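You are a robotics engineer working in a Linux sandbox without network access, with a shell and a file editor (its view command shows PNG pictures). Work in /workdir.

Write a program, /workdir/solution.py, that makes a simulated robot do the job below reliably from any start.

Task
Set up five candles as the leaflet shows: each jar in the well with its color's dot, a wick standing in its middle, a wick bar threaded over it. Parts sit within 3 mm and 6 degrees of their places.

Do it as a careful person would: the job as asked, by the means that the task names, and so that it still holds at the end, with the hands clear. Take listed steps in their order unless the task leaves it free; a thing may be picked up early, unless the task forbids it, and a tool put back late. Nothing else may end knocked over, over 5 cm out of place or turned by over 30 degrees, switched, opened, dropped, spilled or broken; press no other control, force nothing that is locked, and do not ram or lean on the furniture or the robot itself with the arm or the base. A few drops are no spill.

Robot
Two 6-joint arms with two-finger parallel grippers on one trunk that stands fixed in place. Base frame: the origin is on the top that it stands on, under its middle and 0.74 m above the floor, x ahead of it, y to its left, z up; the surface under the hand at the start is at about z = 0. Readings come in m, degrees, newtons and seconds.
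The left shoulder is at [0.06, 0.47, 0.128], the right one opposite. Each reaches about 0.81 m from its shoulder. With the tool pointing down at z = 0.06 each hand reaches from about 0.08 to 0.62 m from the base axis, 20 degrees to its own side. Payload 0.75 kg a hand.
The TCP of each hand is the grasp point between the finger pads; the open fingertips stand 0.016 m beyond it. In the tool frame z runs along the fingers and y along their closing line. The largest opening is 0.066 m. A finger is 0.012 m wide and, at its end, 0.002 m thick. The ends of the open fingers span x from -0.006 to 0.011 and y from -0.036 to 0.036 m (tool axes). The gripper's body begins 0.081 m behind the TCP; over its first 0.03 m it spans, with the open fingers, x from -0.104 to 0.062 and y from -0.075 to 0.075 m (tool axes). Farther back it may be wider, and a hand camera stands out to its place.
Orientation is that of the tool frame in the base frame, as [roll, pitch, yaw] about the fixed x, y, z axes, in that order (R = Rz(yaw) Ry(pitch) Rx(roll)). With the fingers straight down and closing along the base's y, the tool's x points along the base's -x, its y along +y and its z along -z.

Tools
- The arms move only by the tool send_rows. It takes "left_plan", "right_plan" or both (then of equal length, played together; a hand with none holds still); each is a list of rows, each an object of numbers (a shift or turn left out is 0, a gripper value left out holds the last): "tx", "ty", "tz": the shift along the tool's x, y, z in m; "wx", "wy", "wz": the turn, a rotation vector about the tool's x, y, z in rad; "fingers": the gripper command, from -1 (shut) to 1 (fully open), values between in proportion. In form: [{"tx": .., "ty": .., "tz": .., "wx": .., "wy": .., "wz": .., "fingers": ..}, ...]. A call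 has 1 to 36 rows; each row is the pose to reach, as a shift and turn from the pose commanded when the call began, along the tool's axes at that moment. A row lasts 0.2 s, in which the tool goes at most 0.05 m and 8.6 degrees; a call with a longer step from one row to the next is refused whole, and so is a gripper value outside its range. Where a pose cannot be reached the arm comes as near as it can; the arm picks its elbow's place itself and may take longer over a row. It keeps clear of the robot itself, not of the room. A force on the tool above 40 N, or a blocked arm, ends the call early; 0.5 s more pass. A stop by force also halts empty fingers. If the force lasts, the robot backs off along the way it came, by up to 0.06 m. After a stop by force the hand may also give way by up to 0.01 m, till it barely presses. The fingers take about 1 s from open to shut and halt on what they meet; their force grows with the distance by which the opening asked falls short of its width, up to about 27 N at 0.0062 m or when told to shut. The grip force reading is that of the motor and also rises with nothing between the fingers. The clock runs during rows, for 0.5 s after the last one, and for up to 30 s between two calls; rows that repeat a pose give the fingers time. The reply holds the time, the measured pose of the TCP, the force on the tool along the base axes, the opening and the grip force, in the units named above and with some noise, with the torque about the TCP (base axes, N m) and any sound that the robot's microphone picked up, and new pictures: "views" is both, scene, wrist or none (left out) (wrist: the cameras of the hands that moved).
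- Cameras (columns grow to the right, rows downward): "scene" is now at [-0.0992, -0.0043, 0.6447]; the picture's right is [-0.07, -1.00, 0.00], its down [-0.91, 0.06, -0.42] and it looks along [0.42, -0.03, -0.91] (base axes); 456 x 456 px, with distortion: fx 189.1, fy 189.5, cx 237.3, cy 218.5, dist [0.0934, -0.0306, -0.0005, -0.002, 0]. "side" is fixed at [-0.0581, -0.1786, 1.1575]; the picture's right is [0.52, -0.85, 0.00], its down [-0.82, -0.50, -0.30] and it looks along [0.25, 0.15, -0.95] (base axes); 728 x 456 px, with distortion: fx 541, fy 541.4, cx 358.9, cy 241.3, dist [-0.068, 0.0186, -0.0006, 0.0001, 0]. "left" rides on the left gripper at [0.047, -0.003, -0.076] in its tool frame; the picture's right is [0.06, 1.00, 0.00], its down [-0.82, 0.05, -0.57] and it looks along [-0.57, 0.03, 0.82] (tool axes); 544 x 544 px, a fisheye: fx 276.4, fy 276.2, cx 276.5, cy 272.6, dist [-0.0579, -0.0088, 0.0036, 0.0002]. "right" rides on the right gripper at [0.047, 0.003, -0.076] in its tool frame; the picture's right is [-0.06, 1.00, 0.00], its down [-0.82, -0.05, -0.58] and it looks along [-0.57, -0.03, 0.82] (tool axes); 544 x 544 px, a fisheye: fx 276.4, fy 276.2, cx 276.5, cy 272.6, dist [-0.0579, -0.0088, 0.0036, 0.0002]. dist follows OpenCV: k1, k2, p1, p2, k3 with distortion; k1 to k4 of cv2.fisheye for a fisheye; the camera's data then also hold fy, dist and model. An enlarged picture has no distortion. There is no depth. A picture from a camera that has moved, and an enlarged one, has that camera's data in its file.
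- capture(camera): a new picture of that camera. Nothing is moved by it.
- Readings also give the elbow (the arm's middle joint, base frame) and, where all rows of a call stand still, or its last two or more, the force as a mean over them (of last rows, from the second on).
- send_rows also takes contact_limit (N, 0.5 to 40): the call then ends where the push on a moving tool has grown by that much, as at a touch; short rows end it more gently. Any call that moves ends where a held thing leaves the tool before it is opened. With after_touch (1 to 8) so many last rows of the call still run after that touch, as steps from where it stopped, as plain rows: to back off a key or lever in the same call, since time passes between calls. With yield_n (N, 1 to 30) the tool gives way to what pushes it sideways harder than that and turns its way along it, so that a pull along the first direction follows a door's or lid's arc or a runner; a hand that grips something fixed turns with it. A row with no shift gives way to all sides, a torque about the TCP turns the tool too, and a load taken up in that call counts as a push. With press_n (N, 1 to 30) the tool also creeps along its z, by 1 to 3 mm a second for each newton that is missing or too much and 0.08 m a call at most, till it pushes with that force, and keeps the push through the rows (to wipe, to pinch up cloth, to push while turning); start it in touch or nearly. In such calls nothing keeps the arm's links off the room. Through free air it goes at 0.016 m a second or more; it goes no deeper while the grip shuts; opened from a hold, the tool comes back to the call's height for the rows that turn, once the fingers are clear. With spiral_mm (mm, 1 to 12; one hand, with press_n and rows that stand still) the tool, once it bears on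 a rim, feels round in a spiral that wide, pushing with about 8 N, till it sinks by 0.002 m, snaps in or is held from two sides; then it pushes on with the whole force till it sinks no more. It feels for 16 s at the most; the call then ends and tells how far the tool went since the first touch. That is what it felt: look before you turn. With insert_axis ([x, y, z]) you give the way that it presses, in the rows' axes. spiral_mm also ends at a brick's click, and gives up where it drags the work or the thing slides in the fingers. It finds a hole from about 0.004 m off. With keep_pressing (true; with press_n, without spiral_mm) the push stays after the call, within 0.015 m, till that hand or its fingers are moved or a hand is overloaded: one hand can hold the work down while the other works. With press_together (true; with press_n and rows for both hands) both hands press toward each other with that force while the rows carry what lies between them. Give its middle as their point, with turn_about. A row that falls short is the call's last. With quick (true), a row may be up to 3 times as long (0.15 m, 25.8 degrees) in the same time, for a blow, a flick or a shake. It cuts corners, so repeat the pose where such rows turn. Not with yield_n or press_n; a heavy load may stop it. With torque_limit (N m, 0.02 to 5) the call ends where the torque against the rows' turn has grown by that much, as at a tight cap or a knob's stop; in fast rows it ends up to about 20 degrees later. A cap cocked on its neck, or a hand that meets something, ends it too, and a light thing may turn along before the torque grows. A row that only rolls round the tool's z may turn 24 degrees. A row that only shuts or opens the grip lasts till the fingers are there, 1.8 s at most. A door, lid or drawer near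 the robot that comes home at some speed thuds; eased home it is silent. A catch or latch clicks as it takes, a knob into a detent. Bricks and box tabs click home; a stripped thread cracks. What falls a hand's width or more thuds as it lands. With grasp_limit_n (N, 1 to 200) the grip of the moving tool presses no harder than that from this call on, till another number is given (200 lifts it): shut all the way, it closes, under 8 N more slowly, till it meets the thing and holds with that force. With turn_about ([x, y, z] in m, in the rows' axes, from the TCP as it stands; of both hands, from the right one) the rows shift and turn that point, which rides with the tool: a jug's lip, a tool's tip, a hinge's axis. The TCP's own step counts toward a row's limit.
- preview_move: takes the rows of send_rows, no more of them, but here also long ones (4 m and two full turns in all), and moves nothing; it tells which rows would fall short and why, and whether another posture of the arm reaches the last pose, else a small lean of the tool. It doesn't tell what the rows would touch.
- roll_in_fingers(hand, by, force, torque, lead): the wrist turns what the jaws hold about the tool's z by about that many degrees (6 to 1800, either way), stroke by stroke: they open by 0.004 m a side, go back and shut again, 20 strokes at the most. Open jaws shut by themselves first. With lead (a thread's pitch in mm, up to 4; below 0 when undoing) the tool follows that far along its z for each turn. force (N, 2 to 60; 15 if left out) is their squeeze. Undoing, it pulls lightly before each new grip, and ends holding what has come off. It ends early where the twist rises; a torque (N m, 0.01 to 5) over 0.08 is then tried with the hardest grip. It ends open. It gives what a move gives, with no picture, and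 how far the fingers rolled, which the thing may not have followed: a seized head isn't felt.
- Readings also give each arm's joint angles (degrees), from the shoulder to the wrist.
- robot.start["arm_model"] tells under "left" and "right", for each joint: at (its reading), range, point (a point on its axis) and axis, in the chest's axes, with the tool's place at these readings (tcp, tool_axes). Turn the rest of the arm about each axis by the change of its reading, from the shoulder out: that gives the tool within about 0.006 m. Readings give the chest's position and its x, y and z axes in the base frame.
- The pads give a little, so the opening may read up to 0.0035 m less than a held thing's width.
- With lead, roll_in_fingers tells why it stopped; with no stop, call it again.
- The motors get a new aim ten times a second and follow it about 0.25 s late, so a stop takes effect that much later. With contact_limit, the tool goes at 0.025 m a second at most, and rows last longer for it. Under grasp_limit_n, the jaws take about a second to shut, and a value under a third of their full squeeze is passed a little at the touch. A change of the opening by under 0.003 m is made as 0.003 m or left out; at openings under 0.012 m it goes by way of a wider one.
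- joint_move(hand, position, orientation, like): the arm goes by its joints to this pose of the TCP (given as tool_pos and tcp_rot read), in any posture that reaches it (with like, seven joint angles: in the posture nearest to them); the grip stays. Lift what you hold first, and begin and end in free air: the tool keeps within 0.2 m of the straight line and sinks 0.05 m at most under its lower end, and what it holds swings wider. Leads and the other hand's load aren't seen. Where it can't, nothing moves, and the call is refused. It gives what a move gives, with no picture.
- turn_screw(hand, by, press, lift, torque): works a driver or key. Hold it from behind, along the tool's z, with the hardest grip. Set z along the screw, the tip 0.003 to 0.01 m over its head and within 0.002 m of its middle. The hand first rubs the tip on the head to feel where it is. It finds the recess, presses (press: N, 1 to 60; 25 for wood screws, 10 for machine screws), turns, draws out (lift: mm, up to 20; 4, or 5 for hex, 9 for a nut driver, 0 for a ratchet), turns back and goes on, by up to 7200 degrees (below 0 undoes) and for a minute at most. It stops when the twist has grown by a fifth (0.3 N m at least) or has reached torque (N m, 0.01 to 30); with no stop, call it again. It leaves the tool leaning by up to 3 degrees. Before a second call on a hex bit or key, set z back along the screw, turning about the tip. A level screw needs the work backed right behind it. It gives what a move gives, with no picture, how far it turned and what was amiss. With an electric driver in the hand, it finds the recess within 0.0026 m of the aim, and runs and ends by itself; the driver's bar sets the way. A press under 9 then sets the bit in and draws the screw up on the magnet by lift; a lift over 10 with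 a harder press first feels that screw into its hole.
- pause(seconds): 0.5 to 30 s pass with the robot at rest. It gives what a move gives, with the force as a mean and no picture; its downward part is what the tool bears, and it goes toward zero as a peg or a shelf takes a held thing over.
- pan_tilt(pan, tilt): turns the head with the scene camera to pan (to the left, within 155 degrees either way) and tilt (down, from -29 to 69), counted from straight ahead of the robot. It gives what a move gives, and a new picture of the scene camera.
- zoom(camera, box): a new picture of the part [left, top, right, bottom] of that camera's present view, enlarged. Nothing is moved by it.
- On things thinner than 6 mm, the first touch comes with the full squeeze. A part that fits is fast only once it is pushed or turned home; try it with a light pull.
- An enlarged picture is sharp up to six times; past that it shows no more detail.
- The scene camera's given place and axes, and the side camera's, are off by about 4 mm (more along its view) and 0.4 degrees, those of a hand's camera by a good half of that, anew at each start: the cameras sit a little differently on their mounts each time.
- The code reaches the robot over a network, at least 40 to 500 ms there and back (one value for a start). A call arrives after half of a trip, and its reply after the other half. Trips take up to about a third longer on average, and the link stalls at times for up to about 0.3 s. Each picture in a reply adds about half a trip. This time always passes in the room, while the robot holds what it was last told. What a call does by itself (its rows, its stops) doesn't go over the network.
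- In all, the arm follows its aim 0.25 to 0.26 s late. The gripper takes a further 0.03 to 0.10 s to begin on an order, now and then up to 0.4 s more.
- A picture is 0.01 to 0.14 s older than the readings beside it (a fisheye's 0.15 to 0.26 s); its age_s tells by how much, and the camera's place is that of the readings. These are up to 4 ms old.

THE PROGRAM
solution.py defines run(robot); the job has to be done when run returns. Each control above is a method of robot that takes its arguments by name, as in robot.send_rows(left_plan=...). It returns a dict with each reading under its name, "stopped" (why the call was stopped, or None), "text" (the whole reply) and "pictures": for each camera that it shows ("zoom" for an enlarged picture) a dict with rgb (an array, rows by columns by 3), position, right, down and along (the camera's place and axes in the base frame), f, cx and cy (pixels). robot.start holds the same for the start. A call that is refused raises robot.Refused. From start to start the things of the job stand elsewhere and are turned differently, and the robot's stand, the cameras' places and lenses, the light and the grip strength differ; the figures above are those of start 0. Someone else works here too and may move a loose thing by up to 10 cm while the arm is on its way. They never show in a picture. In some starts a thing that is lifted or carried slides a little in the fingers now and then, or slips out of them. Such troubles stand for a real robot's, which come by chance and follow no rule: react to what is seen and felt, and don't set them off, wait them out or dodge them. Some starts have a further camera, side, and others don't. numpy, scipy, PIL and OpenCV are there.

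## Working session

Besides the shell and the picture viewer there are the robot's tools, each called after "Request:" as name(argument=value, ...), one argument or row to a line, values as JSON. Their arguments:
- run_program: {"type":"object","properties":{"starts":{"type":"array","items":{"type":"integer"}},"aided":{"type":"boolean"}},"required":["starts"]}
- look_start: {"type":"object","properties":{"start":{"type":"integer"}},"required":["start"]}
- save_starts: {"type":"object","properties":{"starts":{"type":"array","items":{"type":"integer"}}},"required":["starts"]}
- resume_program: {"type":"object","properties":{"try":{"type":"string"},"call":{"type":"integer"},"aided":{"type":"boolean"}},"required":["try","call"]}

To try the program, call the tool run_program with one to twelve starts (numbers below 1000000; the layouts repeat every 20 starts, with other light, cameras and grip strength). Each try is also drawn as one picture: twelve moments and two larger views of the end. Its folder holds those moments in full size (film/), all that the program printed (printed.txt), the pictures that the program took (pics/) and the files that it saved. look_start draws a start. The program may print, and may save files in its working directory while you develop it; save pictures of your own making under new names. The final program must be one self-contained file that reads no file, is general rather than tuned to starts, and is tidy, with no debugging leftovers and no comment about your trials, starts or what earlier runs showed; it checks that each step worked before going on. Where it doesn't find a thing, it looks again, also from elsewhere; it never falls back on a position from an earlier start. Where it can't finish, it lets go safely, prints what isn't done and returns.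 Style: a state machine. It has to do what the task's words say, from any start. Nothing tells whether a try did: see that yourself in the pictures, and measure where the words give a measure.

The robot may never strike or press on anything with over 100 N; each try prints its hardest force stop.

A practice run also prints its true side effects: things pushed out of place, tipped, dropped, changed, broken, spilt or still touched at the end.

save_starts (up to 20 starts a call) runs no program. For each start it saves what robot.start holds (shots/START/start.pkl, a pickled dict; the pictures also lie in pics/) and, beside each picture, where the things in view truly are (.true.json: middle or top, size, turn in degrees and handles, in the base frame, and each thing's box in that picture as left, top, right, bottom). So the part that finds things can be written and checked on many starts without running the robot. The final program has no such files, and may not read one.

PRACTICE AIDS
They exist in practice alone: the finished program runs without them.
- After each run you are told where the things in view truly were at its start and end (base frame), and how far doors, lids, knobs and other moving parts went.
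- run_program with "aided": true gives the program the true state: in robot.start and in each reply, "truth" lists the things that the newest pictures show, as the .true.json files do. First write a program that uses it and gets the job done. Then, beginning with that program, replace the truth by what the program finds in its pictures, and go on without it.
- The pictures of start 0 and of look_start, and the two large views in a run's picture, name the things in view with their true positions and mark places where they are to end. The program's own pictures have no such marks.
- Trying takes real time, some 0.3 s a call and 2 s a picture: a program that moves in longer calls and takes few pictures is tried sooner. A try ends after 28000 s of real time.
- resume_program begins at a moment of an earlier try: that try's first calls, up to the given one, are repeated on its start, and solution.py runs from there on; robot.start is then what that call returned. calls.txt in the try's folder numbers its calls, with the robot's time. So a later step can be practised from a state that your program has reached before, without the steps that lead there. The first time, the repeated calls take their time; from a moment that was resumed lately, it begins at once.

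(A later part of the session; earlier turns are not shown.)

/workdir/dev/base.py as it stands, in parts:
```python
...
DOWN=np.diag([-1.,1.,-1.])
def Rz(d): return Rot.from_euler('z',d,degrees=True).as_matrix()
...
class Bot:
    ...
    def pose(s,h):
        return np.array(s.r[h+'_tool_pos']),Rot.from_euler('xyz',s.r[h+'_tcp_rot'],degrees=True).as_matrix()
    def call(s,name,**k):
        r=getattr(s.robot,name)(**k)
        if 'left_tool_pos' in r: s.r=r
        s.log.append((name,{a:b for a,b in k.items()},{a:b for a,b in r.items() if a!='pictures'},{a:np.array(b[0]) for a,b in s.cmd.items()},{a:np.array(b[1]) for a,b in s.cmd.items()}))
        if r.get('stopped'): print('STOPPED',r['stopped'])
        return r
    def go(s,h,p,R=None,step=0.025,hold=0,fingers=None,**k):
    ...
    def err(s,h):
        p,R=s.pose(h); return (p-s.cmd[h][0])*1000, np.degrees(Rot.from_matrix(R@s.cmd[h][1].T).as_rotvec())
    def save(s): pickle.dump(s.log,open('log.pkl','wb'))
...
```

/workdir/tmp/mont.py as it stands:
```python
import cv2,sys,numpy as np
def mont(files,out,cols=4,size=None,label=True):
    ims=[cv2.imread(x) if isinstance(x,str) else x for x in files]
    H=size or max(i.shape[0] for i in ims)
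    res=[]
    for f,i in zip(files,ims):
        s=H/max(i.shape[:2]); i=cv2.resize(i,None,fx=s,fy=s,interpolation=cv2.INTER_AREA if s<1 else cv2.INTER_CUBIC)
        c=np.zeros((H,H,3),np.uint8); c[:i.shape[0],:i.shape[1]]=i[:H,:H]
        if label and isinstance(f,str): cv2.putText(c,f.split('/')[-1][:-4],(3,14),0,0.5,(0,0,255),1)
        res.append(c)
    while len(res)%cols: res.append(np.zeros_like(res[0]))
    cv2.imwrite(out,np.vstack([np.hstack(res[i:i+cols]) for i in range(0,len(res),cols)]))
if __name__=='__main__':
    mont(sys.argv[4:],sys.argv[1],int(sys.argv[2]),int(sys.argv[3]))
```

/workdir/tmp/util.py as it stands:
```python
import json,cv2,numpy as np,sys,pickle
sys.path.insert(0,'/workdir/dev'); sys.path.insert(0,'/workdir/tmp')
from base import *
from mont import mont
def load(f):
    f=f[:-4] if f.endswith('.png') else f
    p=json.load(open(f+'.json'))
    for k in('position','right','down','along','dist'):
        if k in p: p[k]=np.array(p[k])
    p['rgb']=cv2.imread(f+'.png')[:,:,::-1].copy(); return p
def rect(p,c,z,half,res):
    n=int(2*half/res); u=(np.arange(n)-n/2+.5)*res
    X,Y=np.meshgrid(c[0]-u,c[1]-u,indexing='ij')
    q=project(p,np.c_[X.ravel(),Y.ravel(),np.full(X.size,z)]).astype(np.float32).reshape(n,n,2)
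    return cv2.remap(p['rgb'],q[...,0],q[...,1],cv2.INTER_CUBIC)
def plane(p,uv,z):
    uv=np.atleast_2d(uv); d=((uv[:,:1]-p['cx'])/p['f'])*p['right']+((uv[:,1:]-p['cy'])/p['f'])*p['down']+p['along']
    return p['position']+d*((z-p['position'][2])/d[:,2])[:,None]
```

View /workdir/tmp/a.png

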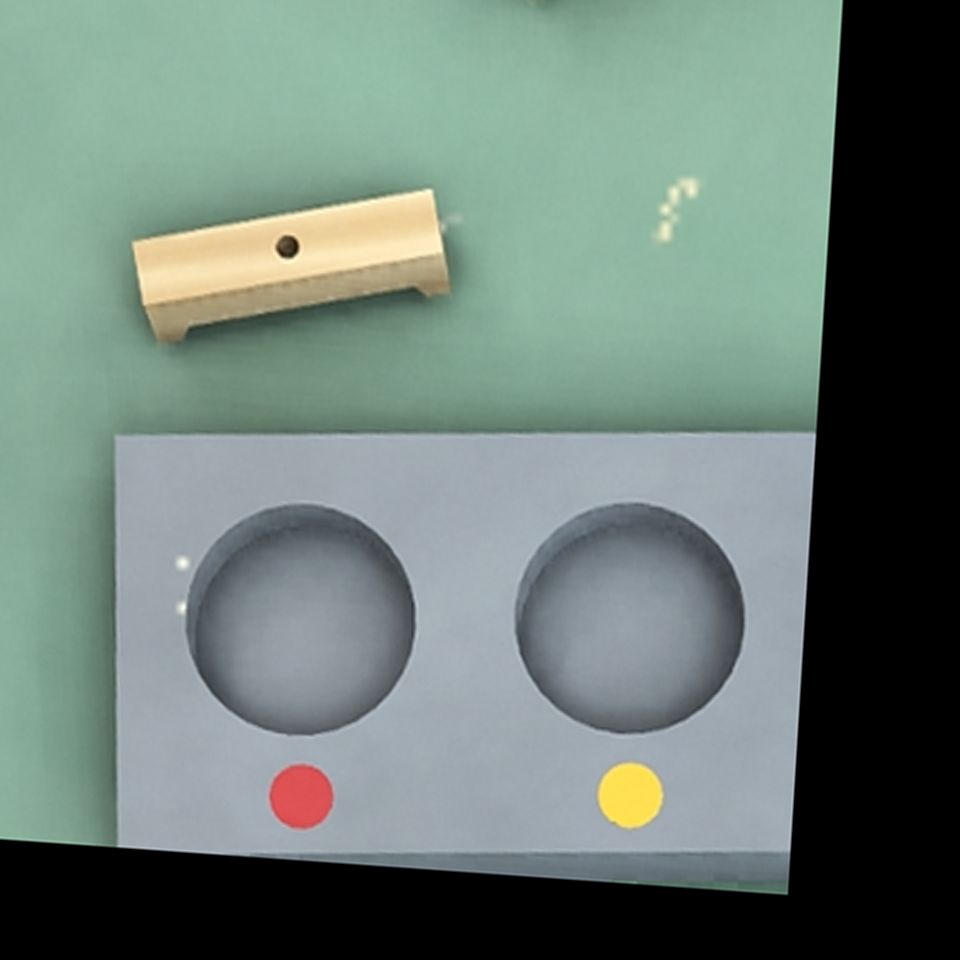

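```bash
cd /workdir; cat > dev/kin.py <<'E'
J6=[0,1,3,4,5,6]
class Kin:
    def __init__(s,start,h):
        m=start['arm_model'][h]; c=np.array(start['chest position'])
        s.q0=np.radians(np.array(m['at'])[J6]); s.pt=np.array(m['point'])[J6]+c
        s.ax=np.array(m['axis'])[J6]; s.ax/=np.linalg.norm(s.ax,axis=1)[:,None]
        s.p0=np.array(m['tcp'])+c; s.R0=Rot.from_matrix(np.array(m['tool_axes']).T).as_matrix()
    def fk(s,q,jac=False):
        R=np.eye(3); t=np.zeros(3); A=[];P=[]
        for i in range(6):
            a=R@s.ax[i]; p=R@s.pt[i]+t; A.append(a);P.append(p)
            Q=Rot.from_rotvec(a*(q[i]-s.q0[i])).as_matrix(); R=Q@R; t=Q@(t-p)+p
        p=R@s.p0+t; R=R@s.R0
        if not jac: return p,R
        A=np.array(A);P=np.array(P)
        return p,R,np.vstack([np.cross(A,p-P).T,A.T])
    def ik(s,p,R,q):
        q=q.copy()
        for i in range(30):
            pp,RR,J=s.fk(q,True); e=np.r_[p-pp,Rot.from_matrix(R@RR.T).as_rotvec()]
            if np.abs(e).max()<1e-6: break
            d=np.linalg.solve(J.T@J+1e-8*np.eye(6),J.T@e); q+=d/max(1,np.abs(d).max()/0.3)
        return q
E
cat > tmp/m2.py <<'E'
from util import *
exec(open('/workdir/dev/kin.py').read())
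st=pickle.load(open('/workdir/shots/0/start.pkl','rb'))
log=pickle.load(open('/workdir/runs/004_start0/log.pkl','rb'))
h='right'; K=Kin(st,h)
print(K.fk(K.q0)[0],st[h+'_tool_pos'],np.degrees(Rot.from_matrix(K.fk(K.q0)[1]@Rot.from_euler('xyz',st[h+'_tcp_rot'],degrees=True).as_matrix().T).as_rotvec()))
p,R,J=K.fk(np.zeros(6),True); print(p,R,J)
np.set_printoptions(precision=2)
for n,k,r,cp,cR in log:
    if n not in('send_rows','pause'): continue
    if n=='send_rows' and h+'_plan' not in k: continue
    q=np.radians(np.array(r[h+'_joint angles'])[J6]); p=np.array(r[h+'_tool_pos']); R=Rot.from_euler('xyz',r[h+'_tcp_rot'],degrees=True).as_matrix()
    qm=K.ik(p,R,q); qc=K.ik(cp[h],cR[h],q)
    print(r['t'],'q',np.degrees(qm),'cmd-q',np.degrees(qc-qm),'fkerr',(K.fk(q)[0]-p)*1000)
E
cd tmp; python3 m2.py
```

```text
[ 0.3961 -0.4695  0.2521] [0.396, -0.4695, 0.2521] [-0.0036 -0.0042  0.0107]
[ 0.1197 -0.4699  0.9278] [[ 1.     -0.0009 -0.0008]
 [ 0.0009  1.      0.0001]
 [ 0.0008 -0.0001  1.    ]] [[-0.      0.7997  0.4997 -0.      0.1997 -0.0001]
 [ 0.0596  0.0001  0.0001  0.      0.     -0.0001]
 [ 0.     -0.0596 -0.      0.      0.      0.    ]
 [ 0.     -0.0001 -0.0001  0.     -0.      0.    ]
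 [ 0.      1.      1.      0.      1.      0.    ]
 [ 1.      0.     -0.      1.     -0.      1.    ]]
1.6 q [ 15.57 -19.2  106.01  -0.09  93.99  15.62] cmd-q [ 0.6  -0.92  0.4   0.17  0.37  0.61] fkerr [-0.03  0.08  0.03]
4.3 q [46.1   3.64 97.34 -0.23 79.91 46.2 ] cmd-q [-0.23  0.53 -1.28  0.64  0.38 -0.34] fkerr [-0.15 -0.01 -0.21]
8.3 q [ 18.11 -10.73 125.13  26.99  60.28 -84.46] cmd-q [ 0.11 -0.48  0.27  0.42  0.26  0.07] fkerr [-0.17  0.21  0.38]
11.9 q [ 54.83  -4.37 108.42  -0.91  76.06  54.82] cmd-q [ 0.02  0.42 -0.64  0.95  0.13 -0.01] fkerr [0.29 0.13 0.3 ]
13.9 q [ 64.86  10.36 108.68  -1.1   61.72  65.26] cmd-q [-0.07 -0.12 -0.45  1.15 -0.17 -0.53] fkerr [-0.53  0.15 -0.36]
16.1 q [ 55.78  -3.73 102.31  -1.1   83.46  55.78] cmd-q [-0.92 -1.53 -0.82  1.14  0.34 -0.97] fkerr [ 0.04  0.28 -0.12]
33.0 q [66.62 10.37 95.95 -0.71 74.37 66.68] cmd-q [-0.02  0.38 -0.83  0.75 -0.22 -0.13] fkerr [ 0.48 -0.07  0.03]
34.1 q [66.66 10.59 95.62 -0.76 74.34 66.73] cmd-q [-0.05  0.16 -0.5   0.81 -0.19 -0.18] fkerr [-0.16 -0.03  0.03]
35.1 q [66.68 10.63 95.54 -0.76 74.38 66.75] cmd-q [-0.07  0.11 -0.42  0.81 -0.23 -0.2 ] fkerr [ 0.03  0.13 -0.27]
36.2 q [66.7  10.75 95.42 -0.76 74.39 66.77] cmd-q [-0.09 -0.01 -0.29  0.81 -0.24 -0.22] fkerr [-0.07 -0.47 -0.07]
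37.2 q [66.68 10.73 95.43 -0.72 74.31 66.64] cmd-q [-0.07  0.02 -0.31  0.77 -0.15 -0.08] fkerr [ 0.03 -0.22  0.33]
38.3 q [66.74 10.75 95.38 -0.82 74.29 66.73] cmd-q [-0.13 -0.   -0.26  0.86 -0.14 -0.17] fkerr [ 0.03 -0.52  0.23]
39.3 q [66.74 10.7  95.41 -0.82 74.31 66.73] cmd-q [-0.26  0.12 -0.39  0.86 -0.13 -0.3 ] fkerr [0.46 0.46 0.53]
40.2 q [66.62 10.74 95.34 -0.82 74.33 66.71] cmd-q [-0.27  0.14 -0.43  0.86 -0.12 -0.41] fkerr [ 0.2   0.28 -0.17]
41.2 q [66.53 10.82 95.27 -0.82 74.32 66.72] cmd-q [-0.32  0.14 -0.46  0.86 -0.09 -0.55] fkerr [ 0.14 -0.11  0.03]
42.2 q [66.42 10.81 95.31 -0.82 74.3  66.61] cmd-q [-0.33  0.22 -0.59  0.86 -0.03 -0.57] fkerr [ 0.28  0.46 -0.07]
43.1 q [66.08 10.92 95.24 -0.72 74.3  66.25] cmd-q [-0.26  0.26 -0.73  0.77  0.03 -0.47] fkerr [ 0.2   0.1  -0.37]
44.1 q [65.83 10.97 95.2  -0.73 74.28 66.  ] cmd-q [-0.26  0.36 -0.9   0.77  0.11 -0.48] fkerr [-0.02  0.47  0.33]
45.1 q [65.88 10.98 95.17 -0.82 74.26 66.07] cmd-q [-0.05  0.2  -0.66  0.87  0.07 -0.29] fkerr [-0.12  0.27  0.23]
46.0 q [66.05 11.03 95.1  -0.78 74.19 66.13] cmd-q [ 0.04  0.   -0.38  0.82  0.08 -0.09] fkerr [ 0.38 -0.22  0.22]
47.0 q [66.21 11.   95.14 -0.78 74.18 66.29] cmd-q [ 0.01 -0.04 -0.32  0.82  0.06 -0.12] fkerr [ 0.2   0.06 -0.48]
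48.0 q [66.34 11.05 95.07 -0.78 74.2  66.41] cmd-q [ 0.01 -0.16 -0.15  0.82  0.01 -0.12] fkerr [0.46 0.2  0.02]
48.9 q [66.4  11.06 95.09 -0.78 74.17 66.48] cmd-q [ 0.08 -0.25 -0.07  0.82  0.01 -0.05] fkerr [ 0.02 -0.16 -0.28]
49.9 q [66.57 11.04 95.09 -0.78 74.2  66.64] cmd-q [ 0.04 -0.3   0.04  0.82 -0.05 -0.09] fkerr [-0.17  0.01 -0.48]
50.9 q [66.66 11.05 95.14 -0.78 74.14 66.73] cmd-q [ 0.08 -0.38  0.08  0.82 -0.02 -0.05] fkerr [-0.21  0.09 -0.18]
51.8 q [66.86 11.03 95.26 -0.82 74.13 66.95] cmd-q [ 0.01 -0.43  0.06  0.86 -0.04 -0.13] fkerr [-0.16  0.52 -0.18]
52.8 q [67.09 11.05 95.58 -0.76 73.93 67.16] cmd-q [ 0.04 -0.59 -0.06  0.8   0.1  -0.09] fkerr [0.1  0.12 0.02]
53.8 q [66.85 11.04 95.6  -0.76 73.91 67.03] cmd-q [-0.24 -0.3  -0.48  0.81  0.24 -0.47] fkerr [ 0.53 -0.01  0.12]
54.7 q [66.83 11.07 95.55 -0.76 73.94 67.01] cmd-q [-0.17 -0.16 -0.66  0.81  0.28 -0.4 ] fkerr [ 0.33 -0.11  0.02]
55.7 q [66.85 11.06 95.44 -0.82 73.93 67.04] cmd-q [-0.13  0.02 -0.79  0.86  0.36 -0.37] fkerr [ 0.23 -0.16 -0.08]
56.7 q [66.8  11.12 95.24 -0.77 73.98 66.98] cmd-q [-0.02  0.12 -0.81  0.82  0.37 -0.26] fkerr [0.12 0.06 0.32]
57.6 q [66.81 11.31 94.74 -0.77 74.28 66.98] cmd-q [ 0.02  0.1  -0.56  0.82  0.14 -0.2 ] fkerr [0.18 0.06 0.32]
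58.6 q [66.93 11.52 94.59 -0.77 74.22 67.  ] cmd-q [ 0.02  0.22 -0.88  0.82  0.34 -0.11] fkerr [ 0.32  0.05 -0.1 ]
59.5 q [67.03 11.9  94.07 -0.77 74.36 67.11] cmd-q [ 0.02  0.18 -0.83  0.82  0.34 -0.11] fkerr [ 0.34 -0.06 -0.13]
60.5 q [67.01 11.88 94.09 -0.73 74.28 67.08] cmd-q [-0.07 -0.13 -0.37  0.78  0.28 -0.19] fkerr [ 0.3  -0.12  0.28]
61.5 q [67.04 11.92 94.05 -0.77 74.37 67.11] cmd-q [-0.21 -0.51  0.14  0.82  0.05 -0.33] fkerr [ 0.4  -0.02  0.38]
62.5 q [67.03 11.9  94.23 -0.76 74.42 67.1 ] cmd-q [-0.25 -0.66  0.19  0.8  -0.07 -0.38] fkerr [ 0.36 -0.06 -0.33]
63.4 q [66.99 11.81 94.64 -0.8  74.2  67.08] cmd-q [-0.27 -0.74  0.02  0.84  0.09 -0.41] fkerr [0.07 0.32 0.08]
64.4 q [66.96 11.91 94.73 -0.79 74.24 67.05] cmd-q [-0.3  -1.    0.16  0.83 -0.02 -0.44] fkerr [-0.22  0.01  0.18]
65.3 q [66.92 11.89 94.91 -0.77 74.3  67.  ] cmd-q [-0.32 -1.15  0.22  0.82 -0.14 -0.45] fkerr [ 0.37  0.23 -0.02]
66.3 q [66.92 11.88 94.94 -0.77 74.27 67.  ] cmd-q [-0.37 -1.31  0.41  0.82 -0.18 -0.5 ] fkerr [ 0.18 -0.13 -0.41]
67.3 q [66.79 11.8  95.46 -0.82 73.93 66.99] cmd-q [-0.3  -1.39  0.12  0.86  0.09 -0.55] fkerr [-0.09  0.09  0.3 ]
68.2 q [66.69 11.84 95.93 -0.79 73.86 66.89] cmd-q [-0.31 -1.76  0.12  0.84  0.03 -0.56] fkerr [-0.01  0.01  0.44]
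69.2 q [66.67 11.77 95.98 -0.75 73.78 66.86] cmd-q [-0.07 -1.03 -0.86  0.8   0.37 -0.3 ] fkerr [-0.01  0.01  0.24]
70.2 q [66.72 11.77 95.92 -0.85 73.8  66.93] cmd-q [-0.11 -1.08 -0.93  0.89  0.53 -0.37] fkerr [-0.11 -0.19 -0.06]
71.1 q [66.71 11.71 95.95 -0.79 73.97 66.9 ] cmd-q [-0.1  -1.07 -1.09  0.84  0.54 -0.35] fkerr [0.21 0.24 0.15]
72.1 q [66.71 11.76 95.57 -0.79 74.31 66.9 ] cmd-q [-0.1  -1.17 -0.83  0.83  0.38 -0.34] fkerr [ 0.04 -0.18 -0.45]
73.1 q [66.76 11.75 95.33 -0.83 74.65 66.95] cmd-q [-0.15 -1.2  -0.72  0.87  0.21 -0.4 ] fkerr [ 0.3  -0.16  0.46]
74.0 q [66.74 11.72 95.27 -0.77 74.87 66.91] cmd-q [-0.13 -1.28 -0.92  0.82  0.35 -0.36] fkerr [0.42 0.06 0.47]
75.0 q [66.74 11.7  94.88 -0.81 75.37 66.92] cmd-q [-0.13 -1.35 -0.8   0.86  0.21 -0.36] fkerr [ 0.27  0.05 -0.12]
76.0 q [66.73 11.65 94.87 -0.77 75.34 66.9 ] cmd-q [-0.12 -1.2  -0.52  0.82 -0.12 -0.34] fkerr [ 0.46  0.31 -0.03]
76.9 q [66.68 11.63 94.91 -0.75 75.   66.75] cmd-q [-0.08 -1.09 -0.3   0.79 -0.14 -0.19] fkerr [0.14 0.15 0.05]
77.9 q [66.72 11.66 94.8  -0.8  74.94 66.8 ] cmd-q [-0.12 -1.07 -0.07  0.85 -0.26 -0.25] fkerr [ 0.21  0.09 -0.27]
78.8 q [66.75 11.63 94.85 -0.82 74.71 66.84] cmd-q [-0.14 -0.98  0.02  0.86 -0.2  -0.28] fkerr [0.39 0.14 0.42]
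79.8 q [66.76 11.64 94.85 -0.79 74.38 66.84] cmd-q [-0.15 -0.94  0.14  0.83 -0.05 -0.29] fkerr [-0.21  0.15  0.  ]
80.8 q [66.76 11.59 94.96 -0.8  74.1  66.85] cmd-q [-0.15 -0.84  0.16  0.85  0.05 -0.3 ] fkerr [-0.14  0.39  0.19]
81.8 q [66.77 11.61 95.07 -0.84 74.06 66.87] cmd-q [-0.16 -0.81  0.18  0.89 -0.09 -0.32] fkerr [-0.23  0.33  0.4 ]
82.7 q [66.77 11.59 95.24 -0.84 73.91 66.87] cmd-q [-0.16 -0.74  0.14  0.89 -0.12 -0.32] fkerr [-0.25  0.36  0.09]
83.7 q [66.77 11.6  95.58 -0.81 73.47 66.87] cmd-q [-0.16 -0.65  0.04  0.85 -0.03 -0.31] fkerr [-0.1   0.36  0.39]
84.6 q [66.73 11.6  95.58 -0.78 73.91 66.81] cmd-q [-0.12 -0.86 -0.45  0.82  0.24 -0.26] fkerr [-0.25  0.57  0.41]
```

```bash
cd /workdir; cat dev/base.py dev/kin.py > solution.py; cat >> solution.py <<'E'
def run(robot):
    b=Bot(robot); st=robot.start
    K={h:Kin(st,h) for h in('left','right')}
    rng=np.random.default_rng(1)
    park={'left':[0.25,0.42,0.25],'right':[0.25,-0.45,0.25]}
    for h in park:
        p=b.pose(h)[0]; b.go(h,[min(p[0],0.3),p[1],max(p[2],0.25)],DOWN); b.go(h,park[h],DOWN)
    b.call('pan_tilt',pan=-8,tilt=60)
    b.call('zoom',camera='scene',box=[150,130,310,290])
    for h,sg in(('right',-1),('left',1)):
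        k=K[h]; n=0
        while n<22:
            p=np.array([rng.uniform(0.2,0.33),rng.uniform(-0.33,0.05) if h=='right' else rng.uniform(-0.06,0.25),rng.uniform(0.125,0.22)])
            yaw=rng.uniform(-100,100); R=Rot.from_rotvec(np.r_[rng.normal(0,0.2,2),0]).as_matrix()@Rz(yaw)@DOWN
            if R[2,2]>-0.88: continue
            w=p-0.2*R[:,2]
            if np.linalg.norm(w-[0.06,0.47*sg,0.128])>0.585: continue
            if (p+R@[-0.104,0,-0.081])[2]<0.15: continue
            cam=p+R@[0.047,0,-0.076]; ax=R@[-0.57,0,0.82]; d=np.array([0.22,np.clip(p[1],-0.2,0.03),0.018])-cam
            if d@ax/np.linalg.norm(d)<np.cos(np.radians(42)) or (d@(R@[-0.82,0,-0.57]))>-0.02: continue
            b.go(h,p,R,hold=2); b.call('capture',camera=h); n+=1
        P=np.array([0.26,-0.1 if h=='right' else 0.05,0.13]); b.go(h,P,DOWN,hold=2)
        q=k.ik(P,DOWN,np.radians(np.array(b.r[h+'_joint angles'])[J6]))
        for j in range(6):
            for s in(1,-1):
                d=np.zeros(6); d[j]=np.radians(s*(3 if j<3 else 6))
                b.go(h,*k.fk(q+d)); b.go(h,*k.fk(q),step=0.005,hold=2); b.call('capture',camera=h)
        b.go(h,park[h],DOWN)
    b.save()
E
```

```text
(no output)
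```

Request:
run_program(
  starts=[0,19,1],
)

```text
start 0: the program ran to its end; ended at 193 s after 170 calls; force stops 3, the hardest at 40 N; side effects: none; picture: runs/005_start0/film.png
truly, at the start (base frame, m): red candle jar middle [0.394, -0.389, 0.031], turned 82.0 degrees; waxed wick middle [0.314, -0.097, 0.051], turned -86.0 degrees; wick bar middle [0.412, -0.128, 0.008], turned -133.0 degrees; yellow candle jar middle [0.334, -0.512, 0.031], turned 169.0 degrees; waxed wick middle [0.317, -0.137, 0.051], turned -86.0 degrees; wick bar middle [0.022, 0.228, 0.008], turned 32.0 degrees; green candle jar middle [0.16, 0.364, 0.031], turned -16.0 degrees; waxed wick middle [0.32, -0.177, 0.051], turned -86.0 degrees; wick bar middle [0.304, 0.117, 0.008], turned 100.0 degrees; blue candle jar middle [0.253, 0.213, 0.031], turned -61.0 degrees; waxed wick middle [0.323, -0.216, 0.051], turned -86.0 degrees; wick bar middle [0.379, 0.242, 0.008], turned 27.0 degrees; purple candle jar middle [0.437, 0.342, 0.031], turned 29.0 degrees; waxed wick middle [0.326, -0.256, 0.051], turned -86.0 degrees; wick bar middle [0.403, 0.029, 0.008], turned -59.0 degrees; leaflet middle [0.553, -0.418, 0.133], turned -92.0 degrees
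truly, at the end (base frame, m): red candle jar middle [0.394, -0.389, 0.031], turned 82.0 degrees; waxed wick middle [0.314, -0.097, 0.051], turned -86.0 degrees; wick bar middle [0.412, -0.128, 0.008], turned -133.0 degrees; yellow candle jar middle [0.334, -0.512, 0.031], turned 169.0 degrees; waxed wick middle [0.317, -0.137, 0.051], turned -86.0 degrees; wick bar middle [0.022, 0.228, 0.008], turned 32.0 degrees; green candle jar middle [0.16, 0.364, 0.031], turned -16.0 degrees; waxed wick middle [0.32, -0.177, 0.051], turned -86.0 degrees; wick bar middle [0.304, 0.117, 0.008], turned 100.0 degrees; blue candle jar middle [0.253, 0.213, 0.031], turned -61.0 degrees; waxed wick middle [0.323, -0.216, 0.051], turned -86.0 degrees; wick bar middle [0.379, 0.242, 0.008], turned 27.0 degrees; purple candle jar middle [0.437, 0.342, 0.031], turned 29.0 degrees; waxed wick middle [0.326, -0.256, 0.051], turned -86.0 degrees; wick bar middle [0.403, 0.029, 0.008], turned -59.0 degrees; pouring slate middle [0.204, -0.05, 0.009], turned -90.0 degrees
STOPPED stopped in row 6 (left hand): the force on the tool passed its limit at 40 N (the readings are from after the stop) (hand on the other arm); the commanded pose is now the measured one
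STOPPED stopped in row 5 (left hand): the force on the tool passed its limit at 40 N (the readings are from after the stop) (hand on the other arm); the commanded pose is now the measured one
STOPPED stopped in row 18 (left hand): the arm was blocked (hand on the other arm); the commanded pose is now the measured one
STOPPED stopped in row 5 (left hand): the force on the tool passed its limit at 40 N (the readings are from after the stop) (hand on the other arm); the commanded pose is now the measured one
STOPPED stopped in row 5 (left hand): the arm was blocked (hand on the other arm); the commanded pose is now the measured one

start 19: the program ran to its end; ended at 215 s after 170 calls; force stops 0; side effects: none; picture: runs/005_start19/film.png
truly, at the start (base frame, m): red candle jar middle [0.083, -0.309, 0.031], turned -136.0 degrees; waxed wick middle [0.336, -0.146, 0.051], turned -80.0 degrees; wick bar middle [0.304, 0.194, 0.008], turned 43.0 degrees; yellow candle jar middle [0.247, -0.451, 0.031], turned 72.0 degrees; waxed wick middle [0.343, -0.185, 0.051], turned -80.0 degrees; wick bar middle [0.511, 0.17, 0.008], turned 105.0 degrees; green candle jar middle [0.152, 0.255, 0.031], turned -128.0 degrees; waxed wick middle [0.35, -0.225, 0.051], turned -80.0 degrees; wick bar middle [0.316, 0.074, 0.008], turned -20.0 degrees; blue candle jar middle [0.252, 0.324, 0.031], turned 113.0 degrees; waxed wick middle [0.357, -0.264, 0.051], turned -80.0 degrees; wick bar middle [0.335, -0.004, 0.008], turned 4.0 degrees; purple candle jar middle [0.343, 0.364, 0.031], turned -108.0 degrees; waxed wick middle [0.363, -0.303, 0.051], turned -80.0 degrees; wick bar middle [0.326, -0.056, 0.008], turned 1.0 degrees; pouring slate middle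 [0.204, -0.1, 0.009], turned -90.0 degrees
truly, at the end (base frame, m): red candle jar middle [0.083, -0.309, 0.031], turned -136.0 degrees; waxed wick middle [0.336, -0.146, 0.051], turned -80.0 degrees; wick bar middle [0.304, 0.194, 0.008], turned 43.0 degrees; yellow candle jar middle [0.247, -0.451, 0.031], turned 72.0 degrees; waxed wick middle [0.343, -0.185, 0.051], turned -80.0 degrees; wick bar middle [0.511, 0.17, 0.008], turned 105.0 degrees; green candle jar middle [0.152, 0.255, 0.031], turned -128.0 degrees; waxed wick middle [0.35, -0.225, 0.051], turned -80.0 degrees; wick bar middle [0.316, 0.074, 0.008], turned -20.0 degrees; blue candle jar middle [0.252, 0.324, 0.031], turned 113.0 degrees; waxed wick middle [0.357, -0.264, 0.051], turned -80.0 degrees; wick bar middle [0.335, -0.004, 0.008], turned 4.0 degrees; purple candle jar middle [0.343, 0.364, 0.031], turned -108.0 degrees; waxed wick middle [0.363, -0.303, 0.051], turned -80.0 degrees; wick bar middle [0.326, -0.056, 0.008], turned 1.0 degrees; pouring slate middle [0.204, -0.1, 0.009], turned -90.0 degrees
STOPPED stopped in row 7 (left hand): the arm was blocked (hand on the other arm); the commanded pose is now the measured one
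STOPPED stopped in row 1 (left hand): the arm was blocked (hand on the other arm); the commanded pose is now the measured one

start 1: the program ran to its end; ended at 188 s after 170 calls; force stops 0; side effects: none; picture: runs/005_start1/film.png
truly, at the start (base frame, m): red candle jar middle [0.377, -0.425, 0.031], turned -48.0 degrees; waxed wick middle [0.381, -0.182, 0.051], turned -85.0 degrees; wick bar middle [0.376, 0.067, 0.008], turned 87.0 degrees; yellow candle jar middle [0.264, -0.506, 0.031], turned -89.0 degrees; waxed wick middle [0.384, -0.222, 0.051], turned -85.0 degrees; wick bar middle [0.366, -0.055, 0.008], turned 163.0 degrees; green candle jar middle [0.103, 0.248, 0.031], turned 80.0 degrees; waxed wick middle [0.387, -0.262, 0.051], turned -85.0 degrees; wick bar middle [0.381, -0.001, 0.008], turned 1.0 degrees; blue candle jar middle [0.358, 0.198, 0.031], turned -89.0 degrees; waxed wick middle [0.391, -0.302, 0.051], turned -85.0 degrees; wick bar middle [0.48, -0.114, 0.008], turned -64.0 degrees; purple candle jar middle [0.299, 0.322, 0.031], turned -76.0 degrees; waxed wick middle [0.394, -0.342, 0.051], turned -85.0 degrees; wick bar middle [0.494, 0.005, 0.008], turned -84.0 degrees; pouring slate middle [0.254, -0.1, 0.009], turned -90.0 degrees
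truly, at the end (base frame, m): red candle jar middle [0.377, -0.425, 0.031], turned -48.0 degrees; waxed wick middle [0.381, -0.182, 0.051], turned -85.0 degrees; wick bar middle [0.376, 0.067, 0.008], turned 87.0 degrees; yellow candle jar middle [0.264, -0.506, 0.031], turned -89.0 degrees; waxed wick middle [0.384, -0.222, 0.051], turned -85.0 degrees; wick bar middle [0.366, -0.055, 0.008], turned 163.0 degrees; green candle jar middle [0.103, 0.248, 0.031], turned 80.0 degrees; waxed wick middle [0.387, -0.262, 0.051], turned -85.0 degrees; wick bar middle [0.381, -0.001, 0.008], turned 1.0 degrees; blue candle jar middle [0.358, 0.198, 0.031], turned -89.0 degrees; waxed wick middle [0.391, -0.302, 0.051], turned -85.0 degrees; wick bar middle [0.48, -0.114, 0.008], turned -64.0 degrees; purple candle jar middle [0.299, 0.322, 0.031], turned -76.0 degrees; waxed wick middle [0.394, -0.342, 0.051], turned -85.0 degrees; wick bar middle [0.494, 0.005, 0.008], turned -84.0 degrees; purple mosaic tile middle [0.374, 0.608, 0.008], turned 110.0 degrees
STOPPED stopped in row 6 (left hand): the arm was blocked (hand on the other arm); the commanded pose is now the measured one
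STOPPED stopped in row 22 (left hand): the arm was blocked (hand on the other arm); the commanded pose is now the measured one
```

```bash
ls /workdir/runs
```

```text
002_start3
003_start0
004_start0
005_start0
005_start1
005_start19
```

```bash
cd /workdir; cat > tmp/m3.py <<'E'
from util import *
for s in (0,19,1):
    log=pickle.load(open(f'/workdir/runs/005_start{s}/log.pkl','rb'))
    for i,(n,k,r,cp,cR) in enumerate(log):
        if r.get('stopped'):
            print(s,i,r['t'],r['stopped'][:60],'\n   L',r['left_tool_pos'],r['left_tcp_rot'],r['left_joint angles'],'\n   R',r['right_tool_pos'],r['right_joint angles'],cp['left'])
E
cd tmp; python3 m3.py
```

```text
0 92 117.5 stopped in row 6 (left hand): the force on the tool passed i 
   L [0.315, 0.1822, 0.2081] [-176.5, 12.3, 87.7] [42.4, 1.1, 0.0, 93.5, 11.8, 80.3, -51.7] 
   R [0.3203, 0.1045, 0.2456] [72.8, 50.7, 0.0, 12.7, -23.4, 88.2, -123.9] [0.2963 0.1417 0.1826]
0 106 124.5 stopped in row 5 (left hand): the force on the tool passed i 
   L [0.3163, 0.1772, 0.221] [178.0, 5.8, 108.6] [48.6, 1.7, 0.0, 89.6, 0.3, 82.7, -22.7] 
   R [0.3446, 0.0874, 0.2522] [70.4, 50.3, 0.0, 12.2, -24.1, 89.5, -121.6] [0.2347 0.0278 0.2033]
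0 108 128.7 stopped in row 18 (left hand): the arm was blocked (hand on  
   L [0.3678, 0.129, 0.2114] [174.9, 3.1, 13.8] [45.7, 18.0, 0.0, 69.1, 5.2, 90.0, -120.3] 
   R [0.294, 0.1106, 0.2409] [75.0, 50.7, 0.0, 12.8, -22.4, 89.8, -121.1] [0.2679 0.0885 0.1764]
0 110 130.2 stopped in row 5 (left hand): the force on the tool passed i 
   L [0.3977, 0.1172, 0.2213] [166.4, -11.5, 11.7] [47.3, 13.6, 0.0, 75.4, -2.7, 73.5, -122.0] 
   R [0.293, 0.1082, 0.2236] [75.2, 49.5, 0.0, 18.2, -22.9, 88.6, -119.6] [0.3186 0.0997 0.1538]
0 112 131.7 stopped in row 5 (left hand): the arm was blocked (hand on t 
   L [0.4064, 0.1332, 0.2203] [167.1, -10.6, 22.1] [46.2, 13.6, 0.0, 75.3, -5.0, 75.2, -112.3] 
   R [0.3012, 0.1006, 0.2239] [74.4, 49.3, 0.0, 18.3, -23.3, 89.7, -119.4] [0.281  0.0945 0.1285]
19 114 159.6 stopped in row 7 (left hand): the arm was blocked (hand on t 
   L [0.298, 0.1376, 0.199] [-172.2, 12.4, 38.4] [48.6, 15.2, 0.0, 76.6, 11.9, 96.6, -93.3] 
   R [0.2539, 0.1392, 0.2509] [78.5, 49.2, 0.0, 15.0, -20.4, 84.1, -131.9] [0.2822 0.0582 0.1892]
19 166 210.6 stopped in row 1 (left hand): the arm was blocked (hand on t 
   L [0.2795, 0.1334, 0.1479] [176.0, 4.2, 61.2] [55.9, 6.2, 0.0, 97.9, 2.0, 70.4, -63.4] 
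   R [0.2093, 0.155, 0.2447] [82.1, 49.9, 0.0, 14.5, -18.3, 83.7, -133.0] [0.26 0.05 0.13]
1 114 128.2 stopped in row 6 (left hand): the arm was blocked (hand on t 
   L [0.2684, 0.1884, 0.1964] [176.1, 12.0, 93.8] [51.5, -9.1, 0.0, 107.2, 3.8, 69.8, -35.2] 
   R [0.2732, 0.128, 0.2509] [76.7, 48.7, 0.0, 15.7, -20.8, 85.1, -129.1] [0.2822 0.0582 0.1892]
1 124 143.0 stopped in row 22 (left hand): the arm was blocked (hand on  
   L [0.256, 0.2667, 0.2287] [170.9, -4.3, 68.0] [51.9, -18.6, 0.0, 109.7, -8.3, 83.1, -59.9] 
   R [0.2175, 0.1458, 0.2356] [81.4, 48.3, 0.0, 18.7, -18.7, 84.0, -132.3] [0.2026 0.0295 0.1992]
```

View /workdir/runs/005_start0/film.png

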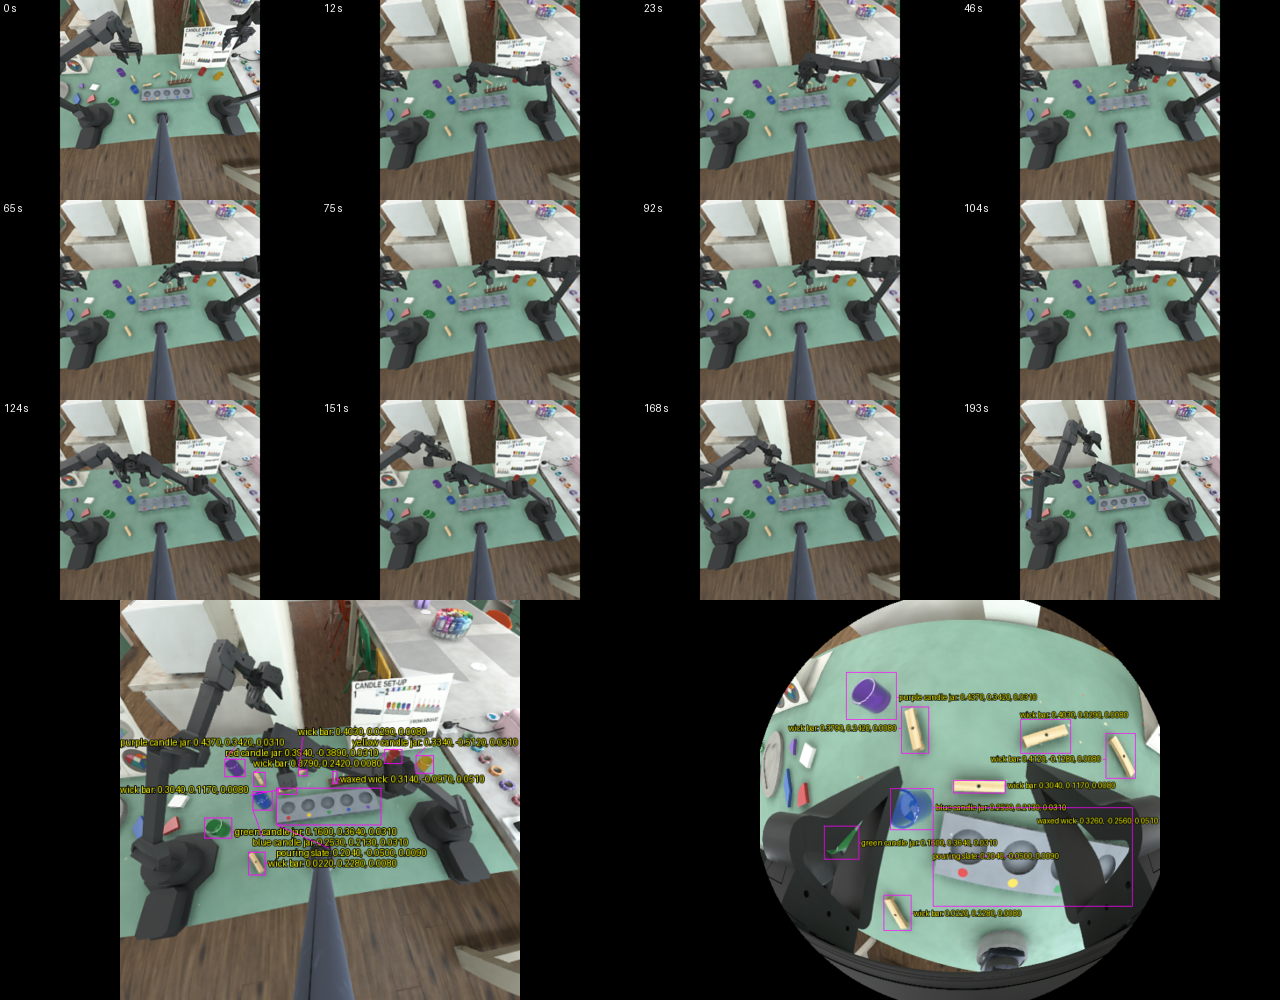

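```bash
cd /workdir; cat > tmp/m3.py <<'E'
from util import *
log=pickle.load(open(f'/workdir/runs/005_start0/log.pkl','rb'))
for i,(n,k,r,cp,cR) in enumerate(log[:60]):
    if n=='send_rows' and 'right_plan' in k:
        R=Rot.from_euler('xyz',r['right_tcp_rot'],degrees=True).as_matrix()
        print(i,(np.array(r['right_tool_pos'])-cp['right'])*1000,np.degrees(Rot.from_matrix(R@cR['right'].T).as_rotvec()),r['right_joint angles'],[l for l in r['text'].split('\n') if not l.startswith(('left_','right_','t:','chest','head','right joints'))])
print(log[5][2]['text'],log[5][2].keys())
E
cd tmp; python3 m3.py
```

```text
2 [ 4.2 -0.3 -2.2] [-0.0999  0.1001 -0.0999] [0.1, -21.5, 0.0, 107.6, -0.1, 94.1, 0.1] []
3 [ 5.9 -0.6 -0.1] [-0.2    -0.2    -0.0003] [5.9, -30.7, 0.0, 114.3, -0.2, 96.3, 5.8] []
6 [ 1.2632 -2.3762 -5.9952] [-1.1462 -0.694  -0.2796] [64.5, 34.2, 0.0, 58.4, 8.0, 81.1, -25.9] []
8 [ -8.5013  49.0043 -21.2114] [ -5.5946   3.3146 -39.2221] [51.6, 16.4, 0.0, 82.4, 7.6, 87.0, -175.1] ['right hand out of reach, approached as far as the arm can: row 21 (row 21: joint 6 at its end (1 is at the shoulder); short by 0.008 m and 6.0 degrees)']
10 [ 54.9349 -95.2029   2.1965] [  -6.8854    7.4763 -124.3656] [52.0, 16.4, 0.0, 82.4, 7.1, 87.1, -175.1] ['right hand out of reach, approached as far as the arm can: row 1 (row 1: joint 6 at its end (1 is at the shoulder); short by 0.01 m and 6.0 degrees)']
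12 [-78.4492 224.9209  39.9154] [  -5.0655    7.9637 -123.8841] [84.1, 18.7, 0.0, 64.1, -11.5, 90.9, -108.1] []
14 [25.9375 41.2739 13.5151] [  -3.8673    9.5804 -139.0473] [67.9, 14.4, 0.0, 74.4, -2.9, 84.5, -174.8] ['right hand out of reach, approached as far as the arm can: row 8 (row 8: joint 6 at its end (1 is at the shoulder); short by 0.003 m and 1.0 degrees)']
16 [-36.1166 104.8524  74.8768] [  21.1468   -8.8271 -144.9275] [67.8, 14.3, 0.0, 75.5, -0.5, 83.9, -175.0] ['right hand out of reach, approached as far as the arm can: row 1 (row 1: joint 6 at its end (1 is at the shoulder); short by 0.01 m and 3.0 degrees)']
18 [  87.8873 -139.155   106.2979] [  20.1028   -7.9699 -144.0806] [56.7, 9.7, 0.0, 68.6, -12.6, 99.0, -161.9] []
20 [-80.9515 -69.749   80.6258] [  21.4615   -8.1155 -144.3887] [73.8, 5.5, 0.0, 75.6, -20.2, 104.5, -81.4] []
22 [ 74.4781 -12.7739 107.3086] [-33.8523   3.4247 168.0979] [68.1, 15.0, 0.0, 57.9, -18.3, 105.1, -175.1] ['right hand out of reach, approached as far as the arm can: row 14 (row 14: joint 6 at its end (1 is at the shoulder); short by 0.008 m and 8.0 degrees)']
24 [ -98.5131 -115.7208   66.4513] [-33.8924   5.2465 168.7763] [80.1, 8.5, 0.0, 72.3, -21.2, 113.9, -25.4] []
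26 [-0.4532 29.9892 90.7734] [-34.2028   4.1756 168.0859] [66.1, 12.7, 0.0, 75.6, -5.1, 87.3, -140.6] []
28 [  72.0467 -146.4854  100.6718] [-33.1668   4.9554 168.6313] [69.0, 1.6, 0.0, 90.1, -28.6, 89.1, -76.3] []
30 [-65.1108 198.1388  71.6971] [-33.963    3.9103 167.9313] [84.3, 26.0, 0.0, 52.3, -33.2, 94.9, -124.2] []
32 [ 60.382  280.5904  94.7469] [-33.5996   3.5107 168.391 ] [76.7, 50.6, 0.0, 15.2, -33.6, 106.2, -59.0] []
34 [ 70.8725 196.5294  83.8125] [-33.7834   6.5312 168.4932] [74.9, 25.2, 0.0, 56.3, -28.6, 84.7, -133.4] []
36 [ 61.6786 259.7535  96.3573] [-34.4645   4.4089 169.6974] [75.6, 47.7, 0.0, 14.5, -30.1, 108.3, -73.0] []
38 [ 35.5873 254.911   45.6352] [  39.3417   21.9106 -136.3812] [75.7, 47.8, 0.0, 14.3, -30.1, 108.6, -72.8] ['right hand out of reach, approached as far as the arm can: row 1 (row 1: the arm is stretched; short by 0.007 m and 6.0 degrees)']
40 [ 44.829  109.1205   9.848 ] [  38.0402   20.6495 -137.2647] [66.1, 13.1, 0.0, 94.5, -32.1, 41.6, -109.5] []
42 [ 19.0242  43.2404 -19.6734] [  41.8696   19.4959 -156.6541] [56.3, 2.9, 0.0, 105.6, 3.1, 29.2, -174.3] ['right hand out of reach, approached as far as the arm can: row 6 (row 6: joint 6 at its end (1 is at the shoulder); short by 0.007 m and 6.0 degrees)']
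44 [199.757  183.3111  61.5738] [  45.2984   23.0736 -151.3795] [55.6, 49.3, 0.0, 14.5, -1.2, 97.0, -143.1] ['right hand out of reach, approached as far as the arm can: row 7 (row 7: the arm is stretched; short by 0.014 m and 5.0 degrees)']
46 [ 28.763  267.9061   4.8378] [  44.784    20.7099 -152.1184] [72.5, 14.2, 0.0, 95.5, -62.5, 26.7, -35.1] []
48 [123.0985 -75.8798  -9.4762] [  44.7193   21.93   -152.8159] [47.6, 7.6, 0.0, 97.8, -2.0, 44.2, -175.3] []
50 [138.   63.1  24.2] [  45.149    22.7692 -151.832 ] [56.0, 17.6, 0.0, 88.1, -17.0, 40.8, -135.4] []
51 [175.233  49.745  33.5  ] [  45.2935   23.3021 -151.8584] [53.8, 18.3, 0.0, 85.2, -14.3, 42.0, -142.4] []
52 [142.1  65.9  24.6] [  45.0258   22.854  -151.9316] [55.7, 18.4, 0.0, 86.7, -16.5, 41.3, -136.1] []
54 [104.1149  81.8689   7.5   ] [  44.7014   22.399  -151.9866] [58.2, 18.4, 0.0, 90.0, -19.5, 39.3, -128.3] []
55 [138.3  64.9  16.8] [  44.8305   22.6645 -152.1583] [56.1, 18.4, 0.0, 88.2, -17.1, 40.2, -135.0] []
57 [150.6267  74.7194  35.0077] [  46.094    23.4286 -152.0115] [54.9, 19.7, 0.0, 88.3, -16.0, 34.7, -136.3] []
58 [139.5  63.5   2.9] [  43.2276   21.0637 -152.6626] [55.8, 19.8, 0.0, 88.2, -16.9, 40.4, -135.3] []
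2.90 times; it has an f, cx and cy of its own dict_keys(['stopped', 'text', '2.90 times; it has an f, cx and cy of its own'])
```

```bash
cd /workdir; cat >> dev/kin.py <<'E'
def seed(h,p,R):
    sg=1 if h=='left' else -1
    w=p-0.2*R[:,2]-[0.06,0.47*sg,0.128]; az=np.arctan2(w[1],w[0]); q1=-sg*az
    yaw=np.arctan2(-R[1,0],-R[0,0]); q6=(q1+sg*yaw+np.pi)%(2*np.pi)-np.pi
    return np.array([q1,0.2,1.5,0,1.4,q6])
class Bot2(Bot):
    def __init__(s,robot):
        Bot.__init__(s,robot); s.K={h:Kin(robot.start,h) for h in('left','right')}
    def q(s,h): return np.radians(np.array(s.r[h+'_joint angles'])[J6])
    def call(s,name,**k):
        r=Bot.call(s,name,**k)
        if r.get('stopped') or 'out of reach' in r['text']:
            print('RESYNC',r['text'][:200])
            for h in('left','right'):
                if h+'_plan' in k: s.cmd[h]=s.pose(h)
        return r
    def sync(s,h,p,R):
        s.cmd[h]=(np.array(p,float),R)
        return s.call('joint_move',hand=h,position=list(map(float,p)),orientation=list(map(float,Rot.from_matrix(R).as_euler('xyz',degrees=True))),like=s.r[h+'_joint angles'])
    def go(s,h,p,R=None,step=0.025,hold=0,fingers=None,**k):
        p0,R0=s.cmd[h]; R=R0 if R is None else R; p=np.array(p,float); K=s.K[h]
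        qa=K.ik(p0,R0,s.q(h)); qb=K.ik(p,R,seed(h,p,R))
        assert abs(qb[5])<3.0,qb
        ts=np.linspace(0,1,9); Rs=[K.fk(qa+(qb-qa)*t)[1] for t in ts]
        ang=max(Rot.from_matrix(a.T@b).magnitude() for a,b in zip(Rs,Rs[1:]))*8
        n=int(max(1,np.ceil(np.linalg.norm(p-p0)/step),np.ceil(ang/0.12)))
        path=[(p0+(p-p0)*i/n,K.fk(qa+(qb-qa)*i/n)[1]) for i in range(1,n)]+[(p,R)]*(1+hold)
        while path:
            part,path=path[:22],path[22:]; p0,R0=s.cmd[h]
            rows=[dict(zip(('tx','ty','tz','wx','wy','wz'),map(float,np.r_[R0.T@(a-p0),Rot.from_matrix(R0.T@b).as_rotvec()]))) for a,b in part]
            if fingers is not None: rows[0]['fingers']=fingers
            s.cmd[h]=part[-1]; r=s.call('send_rows',**{h+'_plan':rows},**k)
            if r['stopped'] or 'out of reach' in r['text']: break
        return r
E
cat dev/base.py dev/kin.py > solution.py; cat >> solution.py <<'E'
def run(robot):
    b=Bot2(robot); st=robot.start; K=b.K
    rng=np.random.default_rng(1)
    park={'left':[0.25,0.42,0.25],'right':[0.25,-0.45,0.25]}
    for h in park:
        p=b.pose(h)[0]; b.go(h,[min(p[0],0.3),p[1],max(p[2],0.25)],DOWN); b.go(h,park[h],DOWN); print(b.err(h))
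        print(b.sync(h,np.array(park[h])+[0,0,0.01],DOWN)['text'][-300:]); print(b.err(h))
    b.call('pan_tilt',pan=-8,tilt=60)
    b.call('zoom',camera='scene',box=[150,130,310,290])
    for h,sg in(('right',-1),('left',1)):
        k=K[h]; n=0
        while n<26:
            p=np.array([rng.uniform(0.17,0.36),rng.uniform(-0.36,0.05) if h=='right' else rng.uniform(-0.06,0.25),rng.uniform(0.125,0.22)])
            yaw=rng.uniform(-180,180); R=Rot.from_rotvec(np.r_[rng.normal(0,0.2,2),0]).as_matrix()@Rz(yaw)@DOWN
            if R[2,2]>-0.88 or abs(seed(h,p,R)[5])>2.7: continue
            w=p-0.2*R[:,2]
            if np.linalg.norm(w-[0.06,0.47*sg,0.128])>0.585: continue
            if (p+R@[-0.104,0,-0.081])[2]<0.15: continue
            cam=p+R@[0.047,0,-0.076]; ax=R@[-0.57,0,0.82]; d=np.array([0.22,np.clip(p[1],-0.2,0.03),0.018])-cam
            if d@ax/np.linalg.norm(d)<np.cos(np.radians(42)) or (d@(R@[-0.82,0,-0.57]))>-0.02: continue
            b.go(h,p,R,hold=2); b.call('capture',camera=h); n+=1; print(h,b.err(h))
        P=np.array([0.26,-0.1 if h=='right' else 0.05,0.13]); b.go(h,P,DOWN,hold=2)
        q=k.ik(P,DOWN,b.q(h))
        for j in range(6):
            for s in(1,-1):
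                d=np.zeros(6); d[j]=np.radians(s*(3 if j<3 else 6))
                b.go(h,*k.fk(q+d)); b.go(h,*k.fk(q),step=0.005,hold=2); b.call('capture',camera=h)
        b.go(h,park[h],DOWN)
    b.save()
E
```

```text
(no output)
```

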